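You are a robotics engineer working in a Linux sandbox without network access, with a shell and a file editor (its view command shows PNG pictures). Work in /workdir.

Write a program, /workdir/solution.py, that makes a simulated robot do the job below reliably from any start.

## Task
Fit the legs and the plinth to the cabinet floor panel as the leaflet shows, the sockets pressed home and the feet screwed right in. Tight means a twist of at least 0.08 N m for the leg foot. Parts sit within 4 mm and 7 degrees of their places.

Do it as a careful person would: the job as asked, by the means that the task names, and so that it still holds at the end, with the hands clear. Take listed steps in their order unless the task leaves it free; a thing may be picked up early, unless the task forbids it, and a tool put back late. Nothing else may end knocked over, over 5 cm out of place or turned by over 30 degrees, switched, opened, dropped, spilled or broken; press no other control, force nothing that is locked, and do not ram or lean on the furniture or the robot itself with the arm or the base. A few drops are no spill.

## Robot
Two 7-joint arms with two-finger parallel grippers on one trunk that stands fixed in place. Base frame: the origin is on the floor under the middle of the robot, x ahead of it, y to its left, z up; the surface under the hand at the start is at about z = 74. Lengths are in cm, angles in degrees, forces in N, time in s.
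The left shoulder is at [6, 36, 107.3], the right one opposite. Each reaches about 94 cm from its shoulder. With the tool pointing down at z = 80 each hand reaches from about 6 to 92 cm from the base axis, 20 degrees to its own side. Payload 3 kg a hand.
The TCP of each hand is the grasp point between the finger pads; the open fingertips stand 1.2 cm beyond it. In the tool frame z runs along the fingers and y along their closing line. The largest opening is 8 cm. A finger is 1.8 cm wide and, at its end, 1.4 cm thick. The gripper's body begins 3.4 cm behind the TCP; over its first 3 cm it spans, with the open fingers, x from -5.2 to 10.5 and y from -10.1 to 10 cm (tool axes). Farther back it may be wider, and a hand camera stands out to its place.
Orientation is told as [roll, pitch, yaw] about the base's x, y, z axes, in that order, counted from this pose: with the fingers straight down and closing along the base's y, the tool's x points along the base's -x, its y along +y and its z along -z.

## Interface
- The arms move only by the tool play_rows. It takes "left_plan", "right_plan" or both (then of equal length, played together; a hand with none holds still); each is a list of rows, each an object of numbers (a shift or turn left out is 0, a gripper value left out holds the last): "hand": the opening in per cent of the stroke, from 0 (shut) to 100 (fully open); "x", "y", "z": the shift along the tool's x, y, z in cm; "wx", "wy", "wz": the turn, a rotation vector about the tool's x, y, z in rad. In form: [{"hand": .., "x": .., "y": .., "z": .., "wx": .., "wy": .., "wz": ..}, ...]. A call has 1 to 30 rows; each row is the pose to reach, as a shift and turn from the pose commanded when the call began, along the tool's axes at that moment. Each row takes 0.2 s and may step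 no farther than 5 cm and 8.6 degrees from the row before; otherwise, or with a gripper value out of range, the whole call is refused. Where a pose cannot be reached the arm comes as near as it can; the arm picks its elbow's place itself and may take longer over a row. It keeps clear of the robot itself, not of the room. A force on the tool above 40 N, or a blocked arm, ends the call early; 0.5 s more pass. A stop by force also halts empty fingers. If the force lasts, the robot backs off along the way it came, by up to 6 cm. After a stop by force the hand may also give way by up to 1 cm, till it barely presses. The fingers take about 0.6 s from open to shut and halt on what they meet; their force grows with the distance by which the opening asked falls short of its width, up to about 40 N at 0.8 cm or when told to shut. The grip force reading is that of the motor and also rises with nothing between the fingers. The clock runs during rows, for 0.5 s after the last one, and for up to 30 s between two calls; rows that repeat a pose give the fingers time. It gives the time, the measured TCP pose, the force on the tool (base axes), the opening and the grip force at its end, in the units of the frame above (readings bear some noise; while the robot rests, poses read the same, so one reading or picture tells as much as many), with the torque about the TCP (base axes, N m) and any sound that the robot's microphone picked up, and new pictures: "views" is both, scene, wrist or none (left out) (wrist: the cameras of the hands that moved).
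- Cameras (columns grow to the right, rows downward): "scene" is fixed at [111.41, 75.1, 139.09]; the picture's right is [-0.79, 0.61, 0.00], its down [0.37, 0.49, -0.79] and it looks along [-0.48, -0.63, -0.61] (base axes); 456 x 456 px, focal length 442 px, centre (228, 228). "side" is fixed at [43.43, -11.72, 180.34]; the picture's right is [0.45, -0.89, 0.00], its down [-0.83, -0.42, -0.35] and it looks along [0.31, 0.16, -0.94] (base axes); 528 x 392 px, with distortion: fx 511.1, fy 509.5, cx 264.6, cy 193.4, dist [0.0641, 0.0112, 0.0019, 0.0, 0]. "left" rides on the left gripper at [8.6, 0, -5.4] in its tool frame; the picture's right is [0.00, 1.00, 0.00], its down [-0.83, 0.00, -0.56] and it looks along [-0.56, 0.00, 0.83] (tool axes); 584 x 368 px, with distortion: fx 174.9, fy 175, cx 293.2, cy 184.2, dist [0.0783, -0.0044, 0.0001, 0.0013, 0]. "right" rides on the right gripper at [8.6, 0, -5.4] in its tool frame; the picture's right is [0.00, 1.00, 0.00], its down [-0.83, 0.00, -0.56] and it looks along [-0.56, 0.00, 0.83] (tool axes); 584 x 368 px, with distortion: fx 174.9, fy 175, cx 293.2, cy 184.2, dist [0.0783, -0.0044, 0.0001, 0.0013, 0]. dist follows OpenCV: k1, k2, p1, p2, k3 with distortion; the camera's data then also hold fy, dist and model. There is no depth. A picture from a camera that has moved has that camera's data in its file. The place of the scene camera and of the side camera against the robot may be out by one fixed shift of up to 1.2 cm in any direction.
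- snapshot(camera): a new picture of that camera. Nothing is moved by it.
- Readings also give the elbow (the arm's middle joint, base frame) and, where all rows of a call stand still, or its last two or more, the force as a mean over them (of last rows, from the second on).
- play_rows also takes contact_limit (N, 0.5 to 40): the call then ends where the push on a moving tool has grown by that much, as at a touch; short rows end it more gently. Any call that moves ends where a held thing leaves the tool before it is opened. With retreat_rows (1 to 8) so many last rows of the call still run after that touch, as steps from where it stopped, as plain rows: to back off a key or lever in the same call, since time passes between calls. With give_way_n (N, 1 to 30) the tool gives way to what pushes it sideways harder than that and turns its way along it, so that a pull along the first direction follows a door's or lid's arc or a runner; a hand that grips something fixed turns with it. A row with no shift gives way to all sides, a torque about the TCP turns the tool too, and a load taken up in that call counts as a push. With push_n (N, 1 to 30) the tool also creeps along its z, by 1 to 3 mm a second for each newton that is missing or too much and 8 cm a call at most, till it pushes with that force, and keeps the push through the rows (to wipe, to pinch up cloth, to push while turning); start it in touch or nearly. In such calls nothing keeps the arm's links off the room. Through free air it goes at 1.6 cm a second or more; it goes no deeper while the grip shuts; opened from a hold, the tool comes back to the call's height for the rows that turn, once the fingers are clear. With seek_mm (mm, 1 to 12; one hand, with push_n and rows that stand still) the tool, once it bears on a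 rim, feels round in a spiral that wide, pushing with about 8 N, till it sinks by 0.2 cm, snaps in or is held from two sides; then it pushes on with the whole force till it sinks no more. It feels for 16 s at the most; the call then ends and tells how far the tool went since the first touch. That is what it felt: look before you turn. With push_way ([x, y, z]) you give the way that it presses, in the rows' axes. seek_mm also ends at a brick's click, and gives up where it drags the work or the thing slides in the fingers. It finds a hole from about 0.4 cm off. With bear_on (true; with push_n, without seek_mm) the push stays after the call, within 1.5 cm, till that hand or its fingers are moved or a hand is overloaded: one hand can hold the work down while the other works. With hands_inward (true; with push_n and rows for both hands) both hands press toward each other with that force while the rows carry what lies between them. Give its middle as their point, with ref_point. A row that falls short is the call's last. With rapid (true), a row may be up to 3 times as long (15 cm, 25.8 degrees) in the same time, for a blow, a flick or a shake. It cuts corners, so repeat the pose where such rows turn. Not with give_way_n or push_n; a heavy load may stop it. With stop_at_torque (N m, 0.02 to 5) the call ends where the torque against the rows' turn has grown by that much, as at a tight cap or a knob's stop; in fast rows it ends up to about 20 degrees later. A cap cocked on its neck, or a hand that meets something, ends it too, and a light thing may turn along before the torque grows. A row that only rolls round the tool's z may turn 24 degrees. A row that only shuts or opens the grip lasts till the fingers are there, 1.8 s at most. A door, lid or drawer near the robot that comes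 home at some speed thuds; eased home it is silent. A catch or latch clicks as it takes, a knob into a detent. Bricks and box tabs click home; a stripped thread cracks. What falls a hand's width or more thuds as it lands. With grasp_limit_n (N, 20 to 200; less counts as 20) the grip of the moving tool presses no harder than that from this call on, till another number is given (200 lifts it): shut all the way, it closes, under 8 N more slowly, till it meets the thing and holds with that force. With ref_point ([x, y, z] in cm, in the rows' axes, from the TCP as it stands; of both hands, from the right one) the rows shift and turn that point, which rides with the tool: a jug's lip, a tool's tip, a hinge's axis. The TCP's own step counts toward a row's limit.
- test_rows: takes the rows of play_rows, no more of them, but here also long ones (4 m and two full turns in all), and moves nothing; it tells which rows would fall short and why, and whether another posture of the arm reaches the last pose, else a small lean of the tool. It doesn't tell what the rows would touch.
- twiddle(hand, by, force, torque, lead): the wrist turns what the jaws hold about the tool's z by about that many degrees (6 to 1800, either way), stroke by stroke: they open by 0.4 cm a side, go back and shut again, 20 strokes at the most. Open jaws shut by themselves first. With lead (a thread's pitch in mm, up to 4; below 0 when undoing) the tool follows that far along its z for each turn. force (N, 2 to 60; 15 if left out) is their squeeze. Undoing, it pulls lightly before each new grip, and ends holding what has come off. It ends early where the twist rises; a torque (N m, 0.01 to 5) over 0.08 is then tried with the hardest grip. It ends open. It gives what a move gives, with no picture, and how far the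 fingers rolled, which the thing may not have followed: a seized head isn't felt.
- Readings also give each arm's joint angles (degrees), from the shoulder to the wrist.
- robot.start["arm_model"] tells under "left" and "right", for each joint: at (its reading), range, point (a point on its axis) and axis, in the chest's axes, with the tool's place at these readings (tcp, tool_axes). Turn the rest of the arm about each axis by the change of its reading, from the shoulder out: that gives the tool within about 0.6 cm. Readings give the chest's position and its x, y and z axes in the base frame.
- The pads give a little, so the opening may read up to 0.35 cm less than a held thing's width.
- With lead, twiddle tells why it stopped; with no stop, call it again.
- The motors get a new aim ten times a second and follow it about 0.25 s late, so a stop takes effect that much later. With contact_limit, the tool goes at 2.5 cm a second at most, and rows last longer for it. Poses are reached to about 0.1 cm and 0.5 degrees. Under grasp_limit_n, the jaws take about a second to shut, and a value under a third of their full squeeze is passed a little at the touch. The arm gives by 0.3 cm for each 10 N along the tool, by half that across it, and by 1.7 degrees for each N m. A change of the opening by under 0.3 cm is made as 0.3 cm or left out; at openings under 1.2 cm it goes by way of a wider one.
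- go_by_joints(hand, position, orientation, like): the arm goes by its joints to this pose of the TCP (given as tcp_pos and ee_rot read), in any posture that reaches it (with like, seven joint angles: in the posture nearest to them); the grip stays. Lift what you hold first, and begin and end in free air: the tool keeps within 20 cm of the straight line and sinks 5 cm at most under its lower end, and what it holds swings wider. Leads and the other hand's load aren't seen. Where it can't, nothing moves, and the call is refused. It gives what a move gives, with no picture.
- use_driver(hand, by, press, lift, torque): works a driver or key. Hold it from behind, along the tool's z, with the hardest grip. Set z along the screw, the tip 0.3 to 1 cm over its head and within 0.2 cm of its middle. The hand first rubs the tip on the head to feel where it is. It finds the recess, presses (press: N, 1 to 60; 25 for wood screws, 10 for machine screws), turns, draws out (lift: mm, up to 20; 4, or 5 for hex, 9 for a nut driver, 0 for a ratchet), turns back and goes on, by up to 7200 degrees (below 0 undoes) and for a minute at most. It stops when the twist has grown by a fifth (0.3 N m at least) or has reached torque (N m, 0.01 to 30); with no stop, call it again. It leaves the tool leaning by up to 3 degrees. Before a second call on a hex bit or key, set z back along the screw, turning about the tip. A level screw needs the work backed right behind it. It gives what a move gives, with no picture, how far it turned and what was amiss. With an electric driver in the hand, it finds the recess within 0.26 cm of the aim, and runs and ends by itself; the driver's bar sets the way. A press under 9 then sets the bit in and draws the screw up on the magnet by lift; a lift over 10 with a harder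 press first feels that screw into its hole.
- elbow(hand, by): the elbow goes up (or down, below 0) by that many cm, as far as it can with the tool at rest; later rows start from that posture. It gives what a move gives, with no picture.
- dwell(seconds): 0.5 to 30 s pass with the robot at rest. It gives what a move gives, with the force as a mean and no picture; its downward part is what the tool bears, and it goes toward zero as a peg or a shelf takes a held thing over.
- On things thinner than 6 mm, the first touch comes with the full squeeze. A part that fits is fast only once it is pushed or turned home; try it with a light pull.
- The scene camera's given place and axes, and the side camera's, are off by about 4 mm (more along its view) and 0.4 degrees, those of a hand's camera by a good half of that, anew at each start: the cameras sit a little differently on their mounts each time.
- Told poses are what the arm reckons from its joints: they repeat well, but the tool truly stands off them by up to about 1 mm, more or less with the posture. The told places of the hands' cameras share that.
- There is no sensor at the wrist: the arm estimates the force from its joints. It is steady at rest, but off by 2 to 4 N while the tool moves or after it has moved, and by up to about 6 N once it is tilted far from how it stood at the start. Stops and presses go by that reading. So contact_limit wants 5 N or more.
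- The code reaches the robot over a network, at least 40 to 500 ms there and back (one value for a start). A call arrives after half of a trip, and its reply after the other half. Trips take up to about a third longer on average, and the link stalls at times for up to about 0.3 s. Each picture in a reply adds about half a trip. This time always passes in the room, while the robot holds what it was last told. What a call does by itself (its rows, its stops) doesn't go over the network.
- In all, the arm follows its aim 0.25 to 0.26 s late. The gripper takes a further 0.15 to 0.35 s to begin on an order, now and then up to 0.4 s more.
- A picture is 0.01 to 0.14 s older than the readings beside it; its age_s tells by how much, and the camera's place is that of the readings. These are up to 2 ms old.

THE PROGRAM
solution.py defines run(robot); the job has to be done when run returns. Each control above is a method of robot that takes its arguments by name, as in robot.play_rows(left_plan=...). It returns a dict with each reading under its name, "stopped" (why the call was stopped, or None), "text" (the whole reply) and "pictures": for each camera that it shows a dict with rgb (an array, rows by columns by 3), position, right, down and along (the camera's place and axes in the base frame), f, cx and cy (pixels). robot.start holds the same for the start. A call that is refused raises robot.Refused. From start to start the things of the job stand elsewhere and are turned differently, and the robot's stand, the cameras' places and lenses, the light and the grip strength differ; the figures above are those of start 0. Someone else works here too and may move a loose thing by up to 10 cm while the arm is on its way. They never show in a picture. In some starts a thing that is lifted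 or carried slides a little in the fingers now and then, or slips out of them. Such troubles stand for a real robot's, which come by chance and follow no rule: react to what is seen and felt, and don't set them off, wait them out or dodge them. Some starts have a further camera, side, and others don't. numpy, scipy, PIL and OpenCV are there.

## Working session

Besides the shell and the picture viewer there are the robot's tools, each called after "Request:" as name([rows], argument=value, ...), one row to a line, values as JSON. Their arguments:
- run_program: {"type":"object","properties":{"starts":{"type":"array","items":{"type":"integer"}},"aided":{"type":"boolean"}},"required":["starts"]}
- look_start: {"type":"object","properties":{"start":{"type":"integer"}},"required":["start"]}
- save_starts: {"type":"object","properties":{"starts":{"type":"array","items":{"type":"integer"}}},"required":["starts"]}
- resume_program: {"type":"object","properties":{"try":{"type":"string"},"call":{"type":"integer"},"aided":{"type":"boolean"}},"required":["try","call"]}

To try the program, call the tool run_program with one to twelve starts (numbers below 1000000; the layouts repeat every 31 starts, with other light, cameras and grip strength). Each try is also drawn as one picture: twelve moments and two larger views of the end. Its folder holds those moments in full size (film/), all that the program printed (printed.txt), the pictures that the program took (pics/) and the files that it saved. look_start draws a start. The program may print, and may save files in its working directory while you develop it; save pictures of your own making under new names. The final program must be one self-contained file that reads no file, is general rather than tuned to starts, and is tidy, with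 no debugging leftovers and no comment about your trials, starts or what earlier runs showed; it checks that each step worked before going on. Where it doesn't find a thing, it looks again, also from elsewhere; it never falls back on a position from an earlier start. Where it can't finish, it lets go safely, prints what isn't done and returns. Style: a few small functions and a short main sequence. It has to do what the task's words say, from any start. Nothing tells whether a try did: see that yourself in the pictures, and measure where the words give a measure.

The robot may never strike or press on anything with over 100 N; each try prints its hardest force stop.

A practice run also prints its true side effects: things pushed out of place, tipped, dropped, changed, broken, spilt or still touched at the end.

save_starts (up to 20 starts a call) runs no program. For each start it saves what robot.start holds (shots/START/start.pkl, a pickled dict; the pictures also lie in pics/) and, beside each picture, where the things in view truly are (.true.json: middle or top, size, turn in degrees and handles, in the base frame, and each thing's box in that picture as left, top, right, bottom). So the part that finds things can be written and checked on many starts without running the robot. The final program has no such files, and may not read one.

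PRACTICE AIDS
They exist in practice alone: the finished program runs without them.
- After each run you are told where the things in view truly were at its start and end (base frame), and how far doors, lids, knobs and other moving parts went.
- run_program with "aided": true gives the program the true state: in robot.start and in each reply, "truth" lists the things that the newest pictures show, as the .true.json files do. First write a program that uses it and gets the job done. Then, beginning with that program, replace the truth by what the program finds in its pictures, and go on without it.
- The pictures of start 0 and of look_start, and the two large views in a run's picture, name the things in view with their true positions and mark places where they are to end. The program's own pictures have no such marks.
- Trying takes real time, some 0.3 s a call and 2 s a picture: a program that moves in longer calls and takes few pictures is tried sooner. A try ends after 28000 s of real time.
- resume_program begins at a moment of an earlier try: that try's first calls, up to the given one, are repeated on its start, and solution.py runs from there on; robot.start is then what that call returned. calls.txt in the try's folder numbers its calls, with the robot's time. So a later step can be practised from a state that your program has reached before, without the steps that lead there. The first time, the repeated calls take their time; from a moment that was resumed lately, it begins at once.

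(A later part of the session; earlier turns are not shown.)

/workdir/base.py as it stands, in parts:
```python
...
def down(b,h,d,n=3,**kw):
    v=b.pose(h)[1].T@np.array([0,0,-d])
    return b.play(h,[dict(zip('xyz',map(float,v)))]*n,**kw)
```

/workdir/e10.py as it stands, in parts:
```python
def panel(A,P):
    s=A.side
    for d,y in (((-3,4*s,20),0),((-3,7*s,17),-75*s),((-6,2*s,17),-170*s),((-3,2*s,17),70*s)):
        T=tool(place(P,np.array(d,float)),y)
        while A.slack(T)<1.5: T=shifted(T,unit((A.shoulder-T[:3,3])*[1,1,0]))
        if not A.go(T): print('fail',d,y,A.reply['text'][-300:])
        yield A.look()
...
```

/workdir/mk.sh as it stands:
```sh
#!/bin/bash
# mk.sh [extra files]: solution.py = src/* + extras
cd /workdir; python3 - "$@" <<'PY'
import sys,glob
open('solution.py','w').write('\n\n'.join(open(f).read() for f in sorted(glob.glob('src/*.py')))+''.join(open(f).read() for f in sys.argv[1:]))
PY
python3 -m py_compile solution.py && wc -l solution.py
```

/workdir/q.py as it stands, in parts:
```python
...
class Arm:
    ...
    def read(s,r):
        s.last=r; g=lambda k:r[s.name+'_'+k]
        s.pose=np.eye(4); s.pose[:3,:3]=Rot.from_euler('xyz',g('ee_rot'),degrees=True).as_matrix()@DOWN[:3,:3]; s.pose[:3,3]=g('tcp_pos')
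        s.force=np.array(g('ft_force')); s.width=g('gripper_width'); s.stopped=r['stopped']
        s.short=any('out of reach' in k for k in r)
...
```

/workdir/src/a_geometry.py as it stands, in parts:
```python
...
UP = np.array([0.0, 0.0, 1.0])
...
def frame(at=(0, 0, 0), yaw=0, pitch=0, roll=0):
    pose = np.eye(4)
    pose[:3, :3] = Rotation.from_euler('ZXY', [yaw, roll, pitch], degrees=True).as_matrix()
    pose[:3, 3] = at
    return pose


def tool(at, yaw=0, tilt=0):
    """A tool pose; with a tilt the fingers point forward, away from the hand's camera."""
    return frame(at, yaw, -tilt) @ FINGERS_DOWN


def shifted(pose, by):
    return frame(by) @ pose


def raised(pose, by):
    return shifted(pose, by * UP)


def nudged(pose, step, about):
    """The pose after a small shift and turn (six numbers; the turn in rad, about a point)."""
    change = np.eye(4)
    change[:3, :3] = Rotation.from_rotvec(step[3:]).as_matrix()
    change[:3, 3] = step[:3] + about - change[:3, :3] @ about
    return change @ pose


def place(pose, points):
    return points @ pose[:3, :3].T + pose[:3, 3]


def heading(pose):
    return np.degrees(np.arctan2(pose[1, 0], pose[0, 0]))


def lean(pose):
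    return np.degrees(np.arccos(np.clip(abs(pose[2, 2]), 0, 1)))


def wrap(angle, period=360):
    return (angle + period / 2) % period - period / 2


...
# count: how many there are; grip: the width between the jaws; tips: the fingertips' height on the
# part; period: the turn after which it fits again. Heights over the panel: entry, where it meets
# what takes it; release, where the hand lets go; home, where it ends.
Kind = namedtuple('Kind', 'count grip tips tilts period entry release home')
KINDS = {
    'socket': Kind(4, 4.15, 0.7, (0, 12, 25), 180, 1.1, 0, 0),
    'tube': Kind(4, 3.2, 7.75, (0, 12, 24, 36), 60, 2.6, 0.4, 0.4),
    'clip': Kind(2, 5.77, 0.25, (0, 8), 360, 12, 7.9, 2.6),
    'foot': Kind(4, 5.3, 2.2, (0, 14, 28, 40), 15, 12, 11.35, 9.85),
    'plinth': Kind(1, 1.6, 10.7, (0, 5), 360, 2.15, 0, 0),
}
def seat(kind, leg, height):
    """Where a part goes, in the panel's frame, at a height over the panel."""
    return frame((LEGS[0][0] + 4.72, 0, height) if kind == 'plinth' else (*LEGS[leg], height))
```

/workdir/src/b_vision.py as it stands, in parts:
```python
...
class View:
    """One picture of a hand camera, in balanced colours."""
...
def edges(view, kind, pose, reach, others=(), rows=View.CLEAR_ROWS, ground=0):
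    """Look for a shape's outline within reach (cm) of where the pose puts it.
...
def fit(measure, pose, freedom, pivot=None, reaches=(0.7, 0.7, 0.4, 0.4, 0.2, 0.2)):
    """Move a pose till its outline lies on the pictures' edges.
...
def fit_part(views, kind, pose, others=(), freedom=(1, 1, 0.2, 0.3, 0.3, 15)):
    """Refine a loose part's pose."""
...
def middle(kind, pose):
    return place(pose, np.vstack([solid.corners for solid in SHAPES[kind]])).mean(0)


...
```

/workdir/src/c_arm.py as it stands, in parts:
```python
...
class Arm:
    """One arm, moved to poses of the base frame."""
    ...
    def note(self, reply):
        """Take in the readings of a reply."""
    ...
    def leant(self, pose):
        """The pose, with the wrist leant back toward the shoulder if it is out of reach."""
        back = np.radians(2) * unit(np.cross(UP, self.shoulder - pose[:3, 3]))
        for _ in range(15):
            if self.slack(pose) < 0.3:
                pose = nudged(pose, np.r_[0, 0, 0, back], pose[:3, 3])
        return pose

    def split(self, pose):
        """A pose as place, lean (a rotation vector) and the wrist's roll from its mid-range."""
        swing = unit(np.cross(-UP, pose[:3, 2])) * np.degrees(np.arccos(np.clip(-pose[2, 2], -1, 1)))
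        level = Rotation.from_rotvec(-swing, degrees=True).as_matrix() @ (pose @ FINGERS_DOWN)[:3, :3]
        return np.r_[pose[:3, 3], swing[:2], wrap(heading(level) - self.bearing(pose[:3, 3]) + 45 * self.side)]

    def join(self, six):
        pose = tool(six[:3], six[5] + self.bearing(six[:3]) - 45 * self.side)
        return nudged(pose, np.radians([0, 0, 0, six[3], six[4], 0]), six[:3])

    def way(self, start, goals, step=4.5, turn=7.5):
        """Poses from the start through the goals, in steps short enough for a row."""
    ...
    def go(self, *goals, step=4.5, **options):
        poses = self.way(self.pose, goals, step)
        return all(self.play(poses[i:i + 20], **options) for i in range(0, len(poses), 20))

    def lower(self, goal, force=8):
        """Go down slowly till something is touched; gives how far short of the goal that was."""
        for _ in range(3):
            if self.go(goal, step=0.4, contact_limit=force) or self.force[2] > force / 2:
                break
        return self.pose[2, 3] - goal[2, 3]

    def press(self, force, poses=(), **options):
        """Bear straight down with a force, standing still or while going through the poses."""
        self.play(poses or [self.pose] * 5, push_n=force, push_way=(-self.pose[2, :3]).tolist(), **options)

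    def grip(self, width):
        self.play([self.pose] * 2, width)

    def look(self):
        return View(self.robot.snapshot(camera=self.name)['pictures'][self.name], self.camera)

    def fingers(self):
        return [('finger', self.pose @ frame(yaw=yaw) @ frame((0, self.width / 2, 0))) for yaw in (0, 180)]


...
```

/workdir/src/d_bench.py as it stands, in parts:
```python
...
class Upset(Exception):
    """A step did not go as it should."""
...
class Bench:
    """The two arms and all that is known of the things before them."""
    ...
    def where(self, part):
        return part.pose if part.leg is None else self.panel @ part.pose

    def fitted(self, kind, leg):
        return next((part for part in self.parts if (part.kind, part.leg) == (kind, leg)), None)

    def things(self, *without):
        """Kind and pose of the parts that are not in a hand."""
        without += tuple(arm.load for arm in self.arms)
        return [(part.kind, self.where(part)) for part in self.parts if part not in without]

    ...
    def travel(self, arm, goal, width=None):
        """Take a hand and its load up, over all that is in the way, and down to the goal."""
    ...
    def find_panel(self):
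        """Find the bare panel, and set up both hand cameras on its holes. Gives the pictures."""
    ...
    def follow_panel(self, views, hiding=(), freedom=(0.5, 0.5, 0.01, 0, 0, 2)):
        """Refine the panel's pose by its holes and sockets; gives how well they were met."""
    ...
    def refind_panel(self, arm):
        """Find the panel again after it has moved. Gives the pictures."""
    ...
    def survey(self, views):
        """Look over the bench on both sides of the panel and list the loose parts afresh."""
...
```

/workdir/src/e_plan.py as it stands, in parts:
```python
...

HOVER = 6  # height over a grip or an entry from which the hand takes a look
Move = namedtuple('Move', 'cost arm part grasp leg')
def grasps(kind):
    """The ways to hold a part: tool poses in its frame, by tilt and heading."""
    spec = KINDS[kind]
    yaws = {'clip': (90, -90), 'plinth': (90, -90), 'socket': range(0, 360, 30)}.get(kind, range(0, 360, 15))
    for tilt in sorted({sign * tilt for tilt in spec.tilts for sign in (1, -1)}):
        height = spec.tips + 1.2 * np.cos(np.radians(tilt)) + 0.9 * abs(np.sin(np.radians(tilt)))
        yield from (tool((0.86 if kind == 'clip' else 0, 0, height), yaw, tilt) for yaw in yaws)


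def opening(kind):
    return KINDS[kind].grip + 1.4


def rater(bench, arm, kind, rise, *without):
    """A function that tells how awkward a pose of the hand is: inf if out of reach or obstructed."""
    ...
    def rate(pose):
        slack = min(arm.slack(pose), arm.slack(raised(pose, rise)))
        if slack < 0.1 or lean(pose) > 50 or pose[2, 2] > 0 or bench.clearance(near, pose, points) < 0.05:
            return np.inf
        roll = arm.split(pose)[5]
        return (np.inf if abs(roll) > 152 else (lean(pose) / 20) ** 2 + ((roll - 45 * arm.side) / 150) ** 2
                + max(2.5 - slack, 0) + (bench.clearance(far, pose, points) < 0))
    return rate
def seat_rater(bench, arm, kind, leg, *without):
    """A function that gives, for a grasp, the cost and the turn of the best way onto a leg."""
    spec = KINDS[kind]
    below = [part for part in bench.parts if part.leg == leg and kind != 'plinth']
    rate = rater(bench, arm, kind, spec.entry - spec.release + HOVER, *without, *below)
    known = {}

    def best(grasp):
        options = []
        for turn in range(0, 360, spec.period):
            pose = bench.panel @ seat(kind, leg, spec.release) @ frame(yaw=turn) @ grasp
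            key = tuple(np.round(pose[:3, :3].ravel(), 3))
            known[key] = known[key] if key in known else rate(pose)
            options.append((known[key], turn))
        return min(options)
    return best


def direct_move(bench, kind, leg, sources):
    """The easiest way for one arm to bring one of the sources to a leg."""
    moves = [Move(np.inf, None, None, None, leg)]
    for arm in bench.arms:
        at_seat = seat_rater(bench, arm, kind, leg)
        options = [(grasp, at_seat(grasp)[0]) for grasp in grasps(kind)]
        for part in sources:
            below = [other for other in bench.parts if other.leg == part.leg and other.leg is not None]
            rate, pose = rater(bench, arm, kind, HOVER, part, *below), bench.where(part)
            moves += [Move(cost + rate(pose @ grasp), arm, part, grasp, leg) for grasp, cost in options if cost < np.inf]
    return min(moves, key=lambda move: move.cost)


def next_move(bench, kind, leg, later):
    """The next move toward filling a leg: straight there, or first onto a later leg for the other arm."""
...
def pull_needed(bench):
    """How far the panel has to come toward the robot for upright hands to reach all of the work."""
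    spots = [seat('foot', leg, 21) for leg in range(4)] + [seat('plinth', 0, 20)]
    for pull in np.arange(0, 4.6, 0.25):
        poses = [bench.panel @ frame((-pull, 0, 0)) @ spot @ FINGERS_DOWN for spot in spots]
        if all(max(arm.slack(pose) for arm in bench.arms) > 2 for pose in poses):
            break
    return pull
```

```bash
cd /workdir && python3 - <<'EOF'
s=open('src/e_plan.py').read()
s=s.replace("abs(roll) > 152","abs(roll) > 161").replace("max(2.5 - slack, 0)","max(1.5 - slack, 0) + max(abs(roll) - 145, 0) / 10")
s=s.replace("""        yield from (tool((0.86 if kind == 'clip' else 0, 0, height), yaw, tilt) for yaw in yaws)
""","""        yield from (tool((x, y, height), yaw, tilt) for yaw in yaws for x, y in spots)
""").replace("""    for tilt in sorted(""","""    spots = {'clip': [(0.86, 0)], 'plinth': [(0, 0), (0, 2), (0, 4)]}.get(kind, [(0, 0)])
    for tilt in sorted(""")
s=s.replace("key = tuple(np.round(pose[:3, :3].ravel(), 3))","key = tuple(np.round(pose.ravel(), 2))")
s=s.replace("options = [(grasp, at_seat(grasp)[0]) for grasp in grasps(kind)]","options = [(grasp, at_seat(grasp)[0] + abs(grasp[1, 3]) / 3) for grasp in grasps(kind)]")
s=s.replace("spec.entry - spec.release + HOVER,","spec.entry - spec.release + spec.hover,")
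s=s.replace("HOVER = 6  # height over a grip or an entry from which the hand takes a look","HOVER = 6  # height over a grip from which the hand takes a look")
s=s.replace("spots = [seat('foot', leg, 21) for leg in range(4)] + [seat('plinth', 0, 20)]","spots = [seat('foot', leg, 21) for leg in range(4)] + [seat('plinth', 0, 18)]").replace("for arm in bench.arms) > 2 for pose","for arm in bench.arms) > 1.5 for pose")
open('src/e_plan.py','w').write(s)
s=open('src/a_geometry.py').read()
s=s.replace("'count grip tips tilts period entry release home'","'count grip tips tilts period hover entry release home'")
s=s.replace("180, 1.1,","180, 6, 1.1,").replace("60, 2.6,","60, 4.5, 2.6,").replace("360, 12,","360, 5, 12,").replace("15, 12,","15, 4.5, 12,").replace("360, 2.15,","360, 3.5, 2.15,")
s=s.replace("""Heights over the panel: entry, where it meets
# what takes it; release, where the hand lets go; home, where it ends.""","""Heights over the panel: entry, where it meets
# what takes it; release, where the hand lets go; home, where it ends. hover: how far over its
# entry it is held for a last look.""")
open('src/a_geometry.py','w').write(s)
EOF
cat > src/f_steps.py <<'EOF'
# ---------------------------------------------------------------- handling

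def approach(bench, arm, part, grasp):
    """Bring the open hand over a part, look at it there, and go down to the grasp."""
    bench.travel(arm, raised(bench.where(part) @ grasp, HOVER), width=opening(part.kind))
    for _ in range(3):
        before = bench.where(part)
        pose, quality = fit_part([arm.look()], part.kind, before, bench.things(part), (1, 1, 0.02, 0.1, 0.1, 8))
        if quality < 0.45:
            raise Upset(f'a {part.kind} is not where it was')
        part.pose = pose if part.leg is None else inv(bench.panel) @ pose
        if norm((pose - before)[:3, 3]) < 0.5:
            break
        arm.go(raised(pose @ grasp, HOVER))
    if not arm.go(raised(pose @ grasp, 4), step=1.2) or arm.lower(pose @ grasp) > 0.4:
        raise Upset(f'the hand met something on its way down to a {part.kind}')


def pick(bench, arm, part, grasp):
    approach(bench, arm, part, grasp)
    arm.grip(0)
    if abs(arm.width - KINDS[part.kind].grip) > 0.4:
        raise Upset(f'the jaws did not close on a {part.kind} as they should')
    miss = place(inv(arm.pose), (bench.where(part) @ grasp)[:3, 3]) * (1, 0, 1)
    arm.load, arm.held, part.leg = part, shifted(inv(grasp), miss), None
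    if not arm.go(raised(arm.pose, 3.2), step=0.8):
        raise Upset(f'a {part.kind} did not come free')


def check_load(bench, arm, view):
    """Measure how the part sits in the jaws, where it may have slid down."""
    kind = arm.load.kind
    if abs(arm.width - KINDS[kind].grip) > 0.5:
        raise Upset(f'a {kind} has slipped out of the jaws')
    others = bench.things() + arm.fingers()
    pivot = frame(arm.pose[:3, 3], heading(arm.pose @ frame(yaw=90)) - 90)

    def measure(pose, reach):
        return [edges(view, kind, pose, reach, others, rows=330)]
    pose = arm.pose @ arm.held
    tries = [fit(measure, raised(pose, -slid), (0.06, 0.02, 0.3, 0.1, 0.7, 0.2), pivot, (0.4, 0.4, 0.2, 0.2))
             for slid in (0, 0.6, 1.2, 1.8, 2.4)]
    pose, quality = max(tries, key=lambda found: found[1] - 0.05 * (pose - found[0])[2, 3])
    if kind == 'tube':
        pose = turn_to_spigot(view, pose, others)
    if quality > 0.5:
        arm.held = inv(arm.pose) @ pose
    return quality


def turn_to_spigot(view, tube, others):
    """The tube's pose, turned about its axis till the six-sided spigot matches the picture."""
    def misfit(turn):
        points, _, offsets, pixel, strength = edges(view, 'tube', tube @ frame(yaw=turn), 0.3, others)
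        spigot = place(inv(tube), points)[:, 2] < 2
        return np.average(np.minimum(abs(offsets), 0.15)[spigot], weights=strength[spigot] + 1e-6) if spigot.any() else 1
    return tube @ frame(yaw=min(range(-30, 30, 2), key=misfit))


def line_up(bench, arm, leg):
    """Carry the load over its leg and sight both. Gives the hand's pose for each height of the load."""
    kind = arm.load.kind
    spec, offset = KINDS[kind], np.zeros(3)

    def hand_at(height):
        return shifted(bench.panel @ seat(kind, leg, height) @ frame(yaw=turn), offset) @ inv(arm.held)
    for attempt in range(4):
        cost, turn = seat_rater(bench, arm, kind, leg)(inv(arm.held))
        hover = hand_at(spec.entry + spec.hover)
        change = arm.split(hover) - arm.split(arm.pose)
        if attempt and norm(change[:3]) < 1 and abs(change[3:]).max() < 8:
            return hand_at
        if norm(change[:3]) > 5:
            bench.travel(arm, arm.leant(hover))
        else:
            arm.go(arm.leant(hover), step=1.2)
        view = arm.look()
        check_load(bench, arm, view)
        hiding = [(kind, arm.pose @ arm.held)]
        if bench.follow_panel([view], hiding) < 0.5:
            bench.refind_panel(arm)
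        elif kind in ('clip', 'foot'):
            offset = tube_top_offset(bench, view, leg, hiding)
    raise Upset(f'a {kind} could not be lined up with its place')


def tube_top_offset(bench, view, leg, hiding):
    """How far the top of a fitted tube stands off the axis of its leg."""
    tube = bench.fitted('tube', leg)
    pose, others = bench.where(tube), bench.things(tube) + hiding
    leaning, quality = fit(lambda at, reach: [edges(view, 'tube', at, reach, others)],
                           pose, (0.03, 0.03, 0.01, 1.5, 1.5, 0), reaches=(0.4, 0.4, 0.2, 0.2))
    return (place(leaning, 11.6 * UP) - place(pose, 11.6 * UP)) * (1, 1, 0) * (quality > 0.5)


def enter(arm, hand_at, depth):
    """Lower the load from over its entry to a depth below it, feeling for the opening if it bears on a rim."""
    entry = KINDS[arm.load.kind].entry
    arm.lower(hand_at(entry + 0.6))
    if arm.lower(hand_at(entry - depth)) > depth / 2:
        arm.press(8, seek_mm=4)
    return arm.pose[2, 3] - hand_at(entry - depth)[2, 3] < depth / 2 - arm.force[2] * 0.03


def sink_to(arm, hand_at, height):
    """Go straight down till the load is at a height or bears; gives how far short it is, unloaded."""
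    goal = hand_at(height)[2, 3]
    return arm.lower(raised(arm.pose, goal - arm.pose[2, 3])) + max(arm.force[2], 0) * 0.03


def ease(arm):
    """Take the push off the tool."""
    arm.go(raised(arm.pose, 0.02))


def seat_socket(arm, hand_at):
    if not enter(arm, hand_at, 0.7):
        return False
    arm.press(30)
    snapped = 'snap' in str(arm.reply.get('heard'))
    ease(arm)
    return snapped


def seat_tube(arm, hand_at):
    if not enter(arm, hand_at, 1.2):
        for sweep in (6, 14, 32):
            axis = (arm.pose @ arm.held)[:3, 3]
            turns = [nudged(arm.pose, np.radians([0, 0, 0, 0, 0, angle]), axis) for angle in (sweep, -sweep, 0)]
            for pose in arm.way(arm.pose, turns, turn=2)[::2]:
                arm.press(6, [shifted(pose, (arm.pose - pose)[2, 3] * UP)] * 2)
                if arm.pose[2, 3] - hand_at(KINDS['tube'].entry)[2, 3] < -0.5:
                    return sink_to(arm, hand_at, 0.2) < 0.6
        return False
    return sink_to(arm, hand_at, 0.2) < 0.6


def seat_clip(arm, hand_at):
    return enter(arm, hand_at, 1.2) and sink_to(arm, hand_at, KINDS['clip'].release) < 0.5


def seat_foot(arm, hand_at):
    return enter(arm, hand_at, 0.7)


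def seat_plinth(arm, hand_at):
    return enter(arm, hand_at, 1.4) and sink_to(arm, hand_at, -0.2) < 0.5


SEATERS = {'socket': seat_socket, 'tube': seat_tube, 'clip': seat_clip, 'foot': seat_foot, 'plinth': seat_plinth}


def let_go(arm):
    """Open the jaws and draw the hand straight up."""
    arm.grip(min(arm.width + 1.4, 8))
    arm.load = None
    arm.go(arm.leant(raised(arm.pose, 5)), step=1.2)


def put_on(bench, arm, leg):
    """Fit the load to a leg; the jaws stay shut."""
    part = arm.load
    spec = KINDS[part.kind]
    for _ in range(3):
        hand_at = line_up(bench, arm, leg)
        if SEATERS[part.kind](arm, hand_at):
            part.leg, part.pose = leg, seat(part.kind, leg, spec.release if part.kind == 'foot' else spec.home)
            return
        arm.go(raised(arm.pose, 3), step=0.8)
    raise Upset(f'a {part.kind} did not go into its place')


def pull_panel(bench, arm):
    """Slide the panel nearer by the socket in the jaws, as far as the arms' reach asks."""
    pull = pull_needed(bench)
    if pull:
        arm.go(shifted(arm.pose, -pull * bench.panel[:3, 0]), step=0.4)
        bench.panel = bench.panel @ frame((-pull, 0, 0))
    return pull


def fit_parts(bench, kind, legs):
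    for index, leg in enumerate(legs):
        while not bench.fitted(kind, leg):
            move = next_move(bench, kind, leg, legs[index + 1:])
            pick(bench, move.arm, move.part, move.grasp)
            put_on(bench, move.arm, move.leg)
            pulled = (kind, index) == ('socket', 0) and pull_panel(bench, move.arm)
            let_go(move.arm)
            if pulled:
                bench.refind_panel(move.arm)


def screw_in(bench, leg):
    """Turn the foot on a leg in till it is tight."""
    foot = bench.fitted('foot', leg)
    options = []
    for arm in bench.arms:
        rate = rater(bench, arm, 'foot', 4, *(part for part in bench.parts if part.leg == leg))
        for yaw in range(0, 360, 15):
            grasp = tool(2.9 * UP, yaw)
            pose = bench.where(foot) @ grasp
            options.append((rate(pose) + abs(arm.split(pose)[5]) / 60, arm, grasp))
    cost, arm, grasp = min(options, key=lambda option: option[0])
    approach(bench, arm, foot, grasp)
    for _ in range(4):
        arm.note(arm.robot.twiddle(hand=arm.name, by=900, force=15, lead=4, torque=0.2))
        if 'torque asked' in arm.reply['text']:
            break
    foot.pose = seat('foot', leg, KINDS['foot'].home)
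    let_go(arm)


def run(robot):
    bench = Bench(robot)
    bench.survey(bench.find_panel())
    fit_parts(bench, 'socket', (2, 3, 0, 1))
    fit_parts(bench, 'tube', (0, 1, 2, 3))
    fit_parts(bench, 'clip', (1, 0))
    fit_parts(bench, 'foot', (0, 1, 2, 3))
    for leg in range(4):
        screw_in(bench, leg)
    fit_parts(bench, 'plinth', (0,))
    for arm in bench.arms:
        bench.travel(arm, arm.rest)
EOF
cat > devlog.py <<'EOF'


# ---- development only: keep every picture with the truth, log the steps
import pickle as _pickle, sys as _sys, traceback as _tb
np.set_printoptions(precision=2,suppress=True,linewidth=200)
_LOG=[]; _F=open('log.txt','w'); _S={'truth':[],'t':0,'n':0}
_KIND={'leg socket':'socket','leg tube':'tube','plinth clip':'clip','leg foot':'foot','plinth':'plinth','cabinet floor panel':'panel'}
_MID={'socket':(0,0,.75),'tube':(0,0,5.8),'clip':(.86,0,.7),'foot':(0,0,1.75),'plinth':(-.45,0,7.25),'panel':(0,0,-.9)}
def _log(*a): print(f"{_S['t']:.0f}s #{_S['n']}",*a,file=_F,flush=True)
def _truth(r):
    t=r.get('truth'); t=(t['things'] if isinstance(t,dict) else t)
    if t: _S['truth']=t
def _err(kind,pose):
    c=place(pose,np.array(_MID[kind],float)); T=[t for t in _S['truth'] if _KIND.get(t['name'])==kind]
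    if not T: return ''
    t=min(T,key=lambda t:norm(t['centre']-c)); per={'socket':180,'tube':60,'foot':1e-9}.get(kind,360)
    return f"err{c-t['centre']} yaw{wrap(heading(pose)-t['yaw']-90,per):.1f} lean{lean(pose):.1f}/{t['tilt']}"
class _Spy:
    def __init__(s,r): s._r=r; s.start=r.start; s.Refused=r.Refused
    def __getattr__(s,name):
        def call(**k):
            r=getattr(s._r,name)(**k); _S['n']+=1; _S['t']=r.get('time_s',_S['t']); _truth(r)
            extra={a:b for a,b in r.items() if 'joints allow' not in a and 'stops so' not in a and not a.startswith(('left_','right_','chest','time_s','text','pictures','stopped','truth','taken','every row'))}
            if r['stopped'] or extra or 'push_n' in k or 'contact_limit' in k:
                h=k.get('hand') or ('left' if 'left_plan' in k else 'right')
                _log('   ',_sys._getframe(2).f_code.co_name,{a:b for a,b in k.items() if a not in('left_plan','right_plan','push_way','hand')},r.get(h+'_tcp_pos'),'F',r.get(h+'_ft_force'),'w',r.get(h+'_gripper_width'),(r['stopped'] or '')[:75],str(extra)[:420] if extra else '')
            return r
        return call
def _look(self):
    r=self.robot.snapshot(camera=self.name); p=dict(r['pictures'][self.name]); v=View(p,self.camera)
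    p['rgb']=cv2.imencode('.png',p['rgb'])[1]
    tag=_sys._getframe(1).f_code.co_name.strip('<>'); _LOG.append(v); b=_S.get('bench')
    _pickle.dump(dict(tag=tag,hand=self.name,pic=p,pose=self.pose,width=self.width,truth=r.get('truth'),mount=self.camera.mount,white=self.camera.white,time=_S['t'],
        load=self.load and self.load.kind,held=self.held,panel=b.panel,parts=[(q.kind,q.pose,q.leg,q is self.load) for q in b.parts]),open(f'v{len(_LOG):03d}_{tag}.pkl','wb'))
    return v
Arm.look=_look
def _wrap(owner,name,after):
    f=getattr(owner,name) if owner else globals()[name]
    def g(*a,**k):
        try: r=f(*a,**k)
        except Upset as e:
            if not hasattr(e,'told'): e.told=1; _log('UPSET in',name,e)
            raise
        m=after(r,*a)
        if m: _log(name,m)
        return r
    setattr(owner,name,g) if owner else globals().__setitem__(name,g)
_wrap(Bench,'__init__',lambda r,b,*a:_S.update(bench=b))
_wrap(Bench,'find_panel',lambda r,b,*a:_err('panel',b.panel))
_wrap(Bench,'refind_panel',lambda r,b,*a:_err('panel',b.panel))
_wrap(Bench,'follow_panel',lambda r,b,*a:f'q{r:.2f} '+_err('panel',b.panel))
_wrap(Bench,'survey',lambda r,b,*a:' '.join(f'{p.kind}{middle(p.kind,p.pose).round(1)}'+(f'L{lean(p.pose):.0f}' if lean(p.pose)>5 else '') for p in b.parts if p.leg is None))
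_wrap(None,'next_move',lambda r,b,*a:f'{r.part.kind} {b.where(r.part)[:3,3]} -> leg {r.leg} {r.arm.name} tilt {lean(r.grasp):.0f} cost {r.cost:.1f}')
_wrap(None,'approach',lambda r,b,arm,part,*a:f'v{len(_LOG)} '+_err(part.kind,b.where(part)))
_wrap(None,'check_load',lambda r,b,arm,*a:f'v{len(_LOG)} q{r:.2f} w{arm.width} '+_err(arm.load.kind,arm.pose@arm.held))
_wrap(None,'tube_top_offset',lambda r,*a:f'{r}')
_wrap(None,'enter',lambda r,arm,hand_at,*a:f'{r} h{(arm.pose-hand_at(0))[2,3]:.2f}')
_wrap(None,'sink_to',lambda r,arm,hand_at,*a:f'{r:.2f} h{(arm.pose-hand_at(0))[2,3]:.2f}')
_wrap(None,'put_on',lambda r,b,arm,leg:f'{arm.load.kind} {leg} done')
_wrap(None,'screw_in',lambda r,b,leg:f'{leg} done')
_run=run
def run(robot):
    try: _run(_Spy(robot))
    except Exception as e: _log(_tb.format_exc()); print('CRASH',repr(e)[:200])
    _F.close()
EOF
./mk.sh devlog.py && timeout 300 python3 tp.py 4 6 9 15 17 18 19 20 27 28
```

```text
1093 solution.py
4 15 | l2:0/0.0 pull4.5 l3:0/0.0 l0:0/0.6 l1:0/0.6 | r0:24/3.1 r1:0/0.1 r2:0/0.1 r3:12/0.9 | l1:8/0.8 l0:0/1.6 | r0:28/3.9 r1:0/0.0 r2:0/0.0 r3:28/4.3 | l0:0/0.2 3s
6 15 | l2:0/0.0 pull4.5 l3:0/0.0 l0:0/0.5 l1:12/1.2 | r2:0/2.0 l0:0/0.0 r1:12/0.7 r2:12/0.7 r3:12/0.7 | l1:8/1.1 l0:0/1.7 | l0:0/0.0 r1:14/1.0 r2:0/0.0 r3:0/0.0 | l0:5/0.7 5s
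9 15 | l2:0/0.0 pull4.5 l3:0/0.0 l0:0/0.6 l1:12/1.2 | r2:0/2.0 l0:0/0.0 r1:0/0.0 r2:12/0.8 r3:12/0.7 | l1:8/1.3 l0:8/1.3 | l0:0/0.1 r1:0/0.0 r2:0/0.0 r3:0/0.0 | l0:5/2.1 5s
15 15 | l2:0/0.0 pull4.5 l3:0/0.0 l0:0/0.6 l1:12/1.3 | r2:0/2.1 l0:0/0.0 r1:0/0.2 r2:0/0.1 r3:12/0.8 | l1:8/1.4 l0:0/1.3 | l0:0/0.0 r1:0/0.6 r2:0/0.0 r3:0/0.0 | l0:5/1.6 5s
17 15 | l2:0/0.0 pull3.75 l3:0/0.0 l0:12/1.4 l1:12/1.3 | r0:24/3.2 r1:0/0.5 r2:12/0.8 r3:12/0.7 | l1:0/0.7 l0:8/2.0 | l0:14/1.0 r1:0/0.0 r2:0/0.0 r3:0/0.0 | l0:0/0.2 3s
18 15 | l2:0/0.0 pull4.0 l3:0/0.0 l0:0/0.6 l1:12/1.2 | r0:24/3.0 r1:0/0.1 r2:0/0.0 r3:0/0.7 | l1:8/0.8 l0:8/2.1 | l0:0/0.0 r1:0/0.0 r2:0/0.0 r3:0/0.0 | l0:0/0.2 4s
19 15 | l2:0/0.0 pull4.5 l3:0/0.0 l0:0/0.6 l1:0/0.5 | r3:0/2.1 l0:0/0.0 r1:0/0.1 r2:12/0.8 r3:12/0.7 | l1:0/0.8 l0:0/0.6 | l0:0/0.4 r1:0/0.0 r2:0/0.8 r3:28/4.0 | l0:5/2.4 5s
20 15 | l2:0/0.0 pull4.25 l3:0/0.0 l0:12/1.3 l1:0/0.5 | r2:0/2.1 l0:0/0.0 r1:12/0.7 r2:0/0.5 r3:12/0.7 | l1:8/0.8 l0:0/1.8 | l0:0/0.0 r1:14/1.0 r2:0/0.0 r3:0/0.0 | l0:0/0.2 5s
27 15 | l2:0/0.0 pull4.0 l3:0/0.0 l0:0/0.6 l1:0/0.5 | r0:24/3.0 r1:0/0.6 r2:12/0.8 r3:12/0.7 | l1:8/0.8 l0:0/1.6 | l0:0/0.5 r1:0/0.0 r2:0/0.0 r3:0/0.0 | l0:0/0.2 4s
28 15 | l2:0/0.0 pull4.5 l3:0/0.1 l0:0/0.5 l1:12/1.2 | r2:0/2.0 l0:0/0.0 r1:0/0.3 r2:0/0.0 r3:12/0.9 | l1:8/1.5 l0:0/1.3 | l0:0/0.0 r1:0/0.6 r2:0/0.0 r3:28/3.8 | l0:5/1.6 5s
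```

Request:
run_program(starts=[0], aided=true)

```text
start 0: the program ran to its end; ended at 145 s after 68 calls; force stops 0; side effects: ul socket1 is still touched; picture: runs/013_start0/film.png
truly, at the start (base frame, cm): cabinet floor panel middle [69.9, 10.8, 74.9], turned -86.0 degrees; leg tube middle [86.5, -13.9, 80.2], turned -100.0 degrees; leg tube middle [85.4, -19.8, 80.2], turned -100.0 degrees; leg tube middle [84.3, -25.7, 80.2], turned -100.0 degrees; leg tube middle [83.2, -31.6, 80.2], turned -100.0 degrees; plinth clip middle [81.3, 44.1, 77.1], turned -80.0 degrees; plinth clip middle [82.9, 35.3, 77.1], turned -80.0 degrees; plinth middle [72.7, 49.7, 83.6], turned 10.0 degrees; leg socket middle [64.7, 41.1, 77.1], turned -80.0 degrees; leg foot middle [67.5, -14.5, 76.1], turned -100.0 degrees; leg socket middle [66.3, 32.2, 77.1], turned -80.0 degrees; leg foot middle [68.9, -35.0, 75.8], turned -85.0 degrees; leg socket middle [72.5, 42.5, 77.1], turned -80.0 degrees; leg foot middle [76.4, -16.1, 76.1], turned -100.0 degrees; leg socket middle [74.2, 33.7, 77.1], turned -80.0 degrees; leg foot middle [65.7, -24.3, 76.1], turned -123.0 degrees
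truly, at the end (base frame, cm): cabinet floor panel middle [69.5, 10.9, 74.9], turned -85.0 degrees; leg tube middle [86.5, -13.9, 80.2], turned -100.0 degrees; leg tube middle [85.4, -19.8, 80.2], turned -100.0 degrees; leg tube middle [84.3, -25.7, 80.2], turned -100.0 degrees; leg tube middle [83.2, -31.6, 80.2], turned -100.0 degrees; plinth clip middle [81.3, 44.1, 77.1], turned -80.0 degrees; plinth clip middle [82.9, 35.3, 77.1], turned -80.0 degrees; plinth middle [72.7, 49.7, 83.6], turned 10.0 degrees; leg socket middle [64.7, 41.1, 77.1], turned -80.0 degrees; leg foot middle [67.5, -14.5, 76.1], turned -100.0 degrees; leg socket middle [59.2, 18.8, 80.0], turned -85.0 degrees; leg foot middle [68.9, -35.0, 75.8], turned -85.0 degrees; leg socket middle [72.5, 42.5, 77.1], turned -80.0 degrees; leg foot middle [76.4, -16.1, 76.1], turned -100.0 degrees; leg socket middle [74.2, 33.7, 77.1], turned -80.0 degrees; leg foot middle [65.7, -24.3, 76.1], turned -123.0 degrees
CRASH Upset('a socket did not go into its place')
```

```bash
cd /workdir && cat runs/013_start0/log.txt | head -100 && ls runs/013_start0 && wc -l src/*.py devlog.py
```

```text
41s #21 find_panel err[-0.03 -0.06 -0.  ] yaw0.6 lean0.0/0
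82s #41 survey socket[72.4 42.5 77. ] socket[66.1 32.3 77. ] socket[64.5 41.  77.1] socket[74.  33.7 77. ] foot[ 65.7 -24.4  76.6] foot[ 76.4 -16.1  76.6] tube[ 86.4 -13.9  81.7] tube[ 85.3 -19.7  81.7] tube[ 83.3 -31.6  81.7] foot[ 67.7 -14.5  76.6] foot[ 68.9 -35.5  76.1]L55 tube[ 84.4 -25.7  81.6] clip[82.7 35.3 77.1] plinth[72.7 49.4 80.9] clip[81.1 44.2 77.1]
82s #41 next_move socket [66.12 32.28 76.35] -> leg 2 left tilt 0 cost 0.0
111s #48     <genexpr> {'contact_limit': 8} [66.26, 32.27, 78.24] F [-0.8, 1.2, 1.7] w 5.59  
111s #48 approach v18 err[-0.02 -0.01  0.  ] yaw0.5 lean0.0/0
116s #52 check_load v19 q1.00 w4.15 err[ 0.03  0.02 -0.01] yaw0.7 lean0.2/0
116s #52 follow_panel q1.00 err[-0.01  0.01 -0.  ] yaw0.5 lean0.0/0
120s #53     <genexpr> {'contact_limit': 8} [59.57, 18.81, 79.43] F [0.8, 0.2, -1.2] w 4.15  
122s #54     <genexpr> {'contact_limit': 8} [59.5, 18.82, 78.38] F [-1.9, 1.3, -1.1] w 4.15 stopped in row 4 (left hand): the force on the tool changed by as much as w 
123s #55     <genexpr> {'contact_limit': 8} [59.51, 18.81, 78.38] F [-1.2, 0.7, 3.9] w 4.15  
123s #55 enter False h0.71
126s #58 check_load v20 q1.00 w4.15 err[ 0.01 -0.01 -0.06] yaw0.7 lean0.0/0
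126s #58 follow_panel q1.00 err[-0.04  0.08 -0.  ] yaw0.8 lean0.0/0
130s #59     <genexpr> {'contact_limit': 8} [59.24, 18.9, 79.41] F [-0.3, -0.9, -0.1] w 4.15  
132s #60     <genexpr> {'contact_limit': 8} [59.21, 18.91, 78.42] F [-1.8, -0.1, 6.4] w 4.15  
132s #60 enter False h0.72
135s #63 check_load v21 q1.00 w4.15 err[-0.02 -0.02  0.01] yaw-0.3 lean0.2/3
135s #63 follow_panel q1.00 err[ 0.03  0.02 -0.  ] yaw-0.1 lean0.0/0
139s #64     <genexpr> {'contact_limit': 8} [59.2, 18.77, 79.43] F [0.2, -0.5, -0.9] w 4.15  
141s #65     <genexpr> {'contact_limit': 8} [59.15, 18.8, 78.38] F [-0.4, 1.2, -1.3] w 4.15 stopped in row 4 (left hand): the force on the tool changed by as much as w 
142s #66     <genexpr> {'contact_limit': 8} [59.16, 18.81, 78.37] F [-0.1, 1.2, 0.1] w 4.15 stopped in row 1 (left hand): the force on the tool changed by as much as w 
143s #67     <genexpr> {'contact_limit': 8} [59.15, 18.81, 78.37] F [-0.4, 0.8, 6.9] w 4.15  
143s #67 enter False h0.71
144s #68 UPSET in put_on a socket did not go into its place
144s #68 Traceback (most recent call last):
  File "solution.py", line 1091, in run
    try: _run(_Spy(robot))
         ~~~~^^^^^^^^^^^^^
  File "solution.py", line 1020, in run
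    fit_parts(bench, 'socket', (2, 3, 0, 1))
    ~~~~~~~~~^^^^^^^^^^^^^^^^^^^^^^^^^^^^^^^
  File "solution.py", line 990, in fit_parts
    put_on(bench, move.arm, move.leg)
    ~~~~~~^^^^^^^^^^^^^^^^^^^^^^^^^^^
  File "solution.py", line 1068, in g
    try: r=f(*a,**k)
           ~^^^^^^^^
  File "solution.py", line 973, in put_on
    raise Upset(f'a {part.kind} did not go into its place')
<run_path>.Upset: a socket did not go into its place

calls.txt
film
film.png
log.txt
pics
printed.txt
solution.py
v001_look_from.pkl
v002_look_from.pkl
v003_look_from.pkl
v004_look_from.pkl
v005_look_from.pkl
v006_look_from.pkl
v007_look_from.pkl
v008_look_from.pkl
v009_look_from.pkl
v010_look_from.pkl
v011_look_from.pkl
v012_look_from.pkl
v013_look_from.pkl
v014_look_from.pkl
v015_look_from.pkl
v016_look_from.pkl
v017_look_from.pkl
v018_approach.pkl
v019_line_up.pkl
v020_line_up.pkl
v021_line_up.pkl
  151 src/a_geometry.py
  306 src/b_vision.py
  110 src/c_arm.py
  135 src/d_bench.py
   91 src/e_plan.py
  225 src/f_steps.py
   65 devlog.py
 1083 total
```

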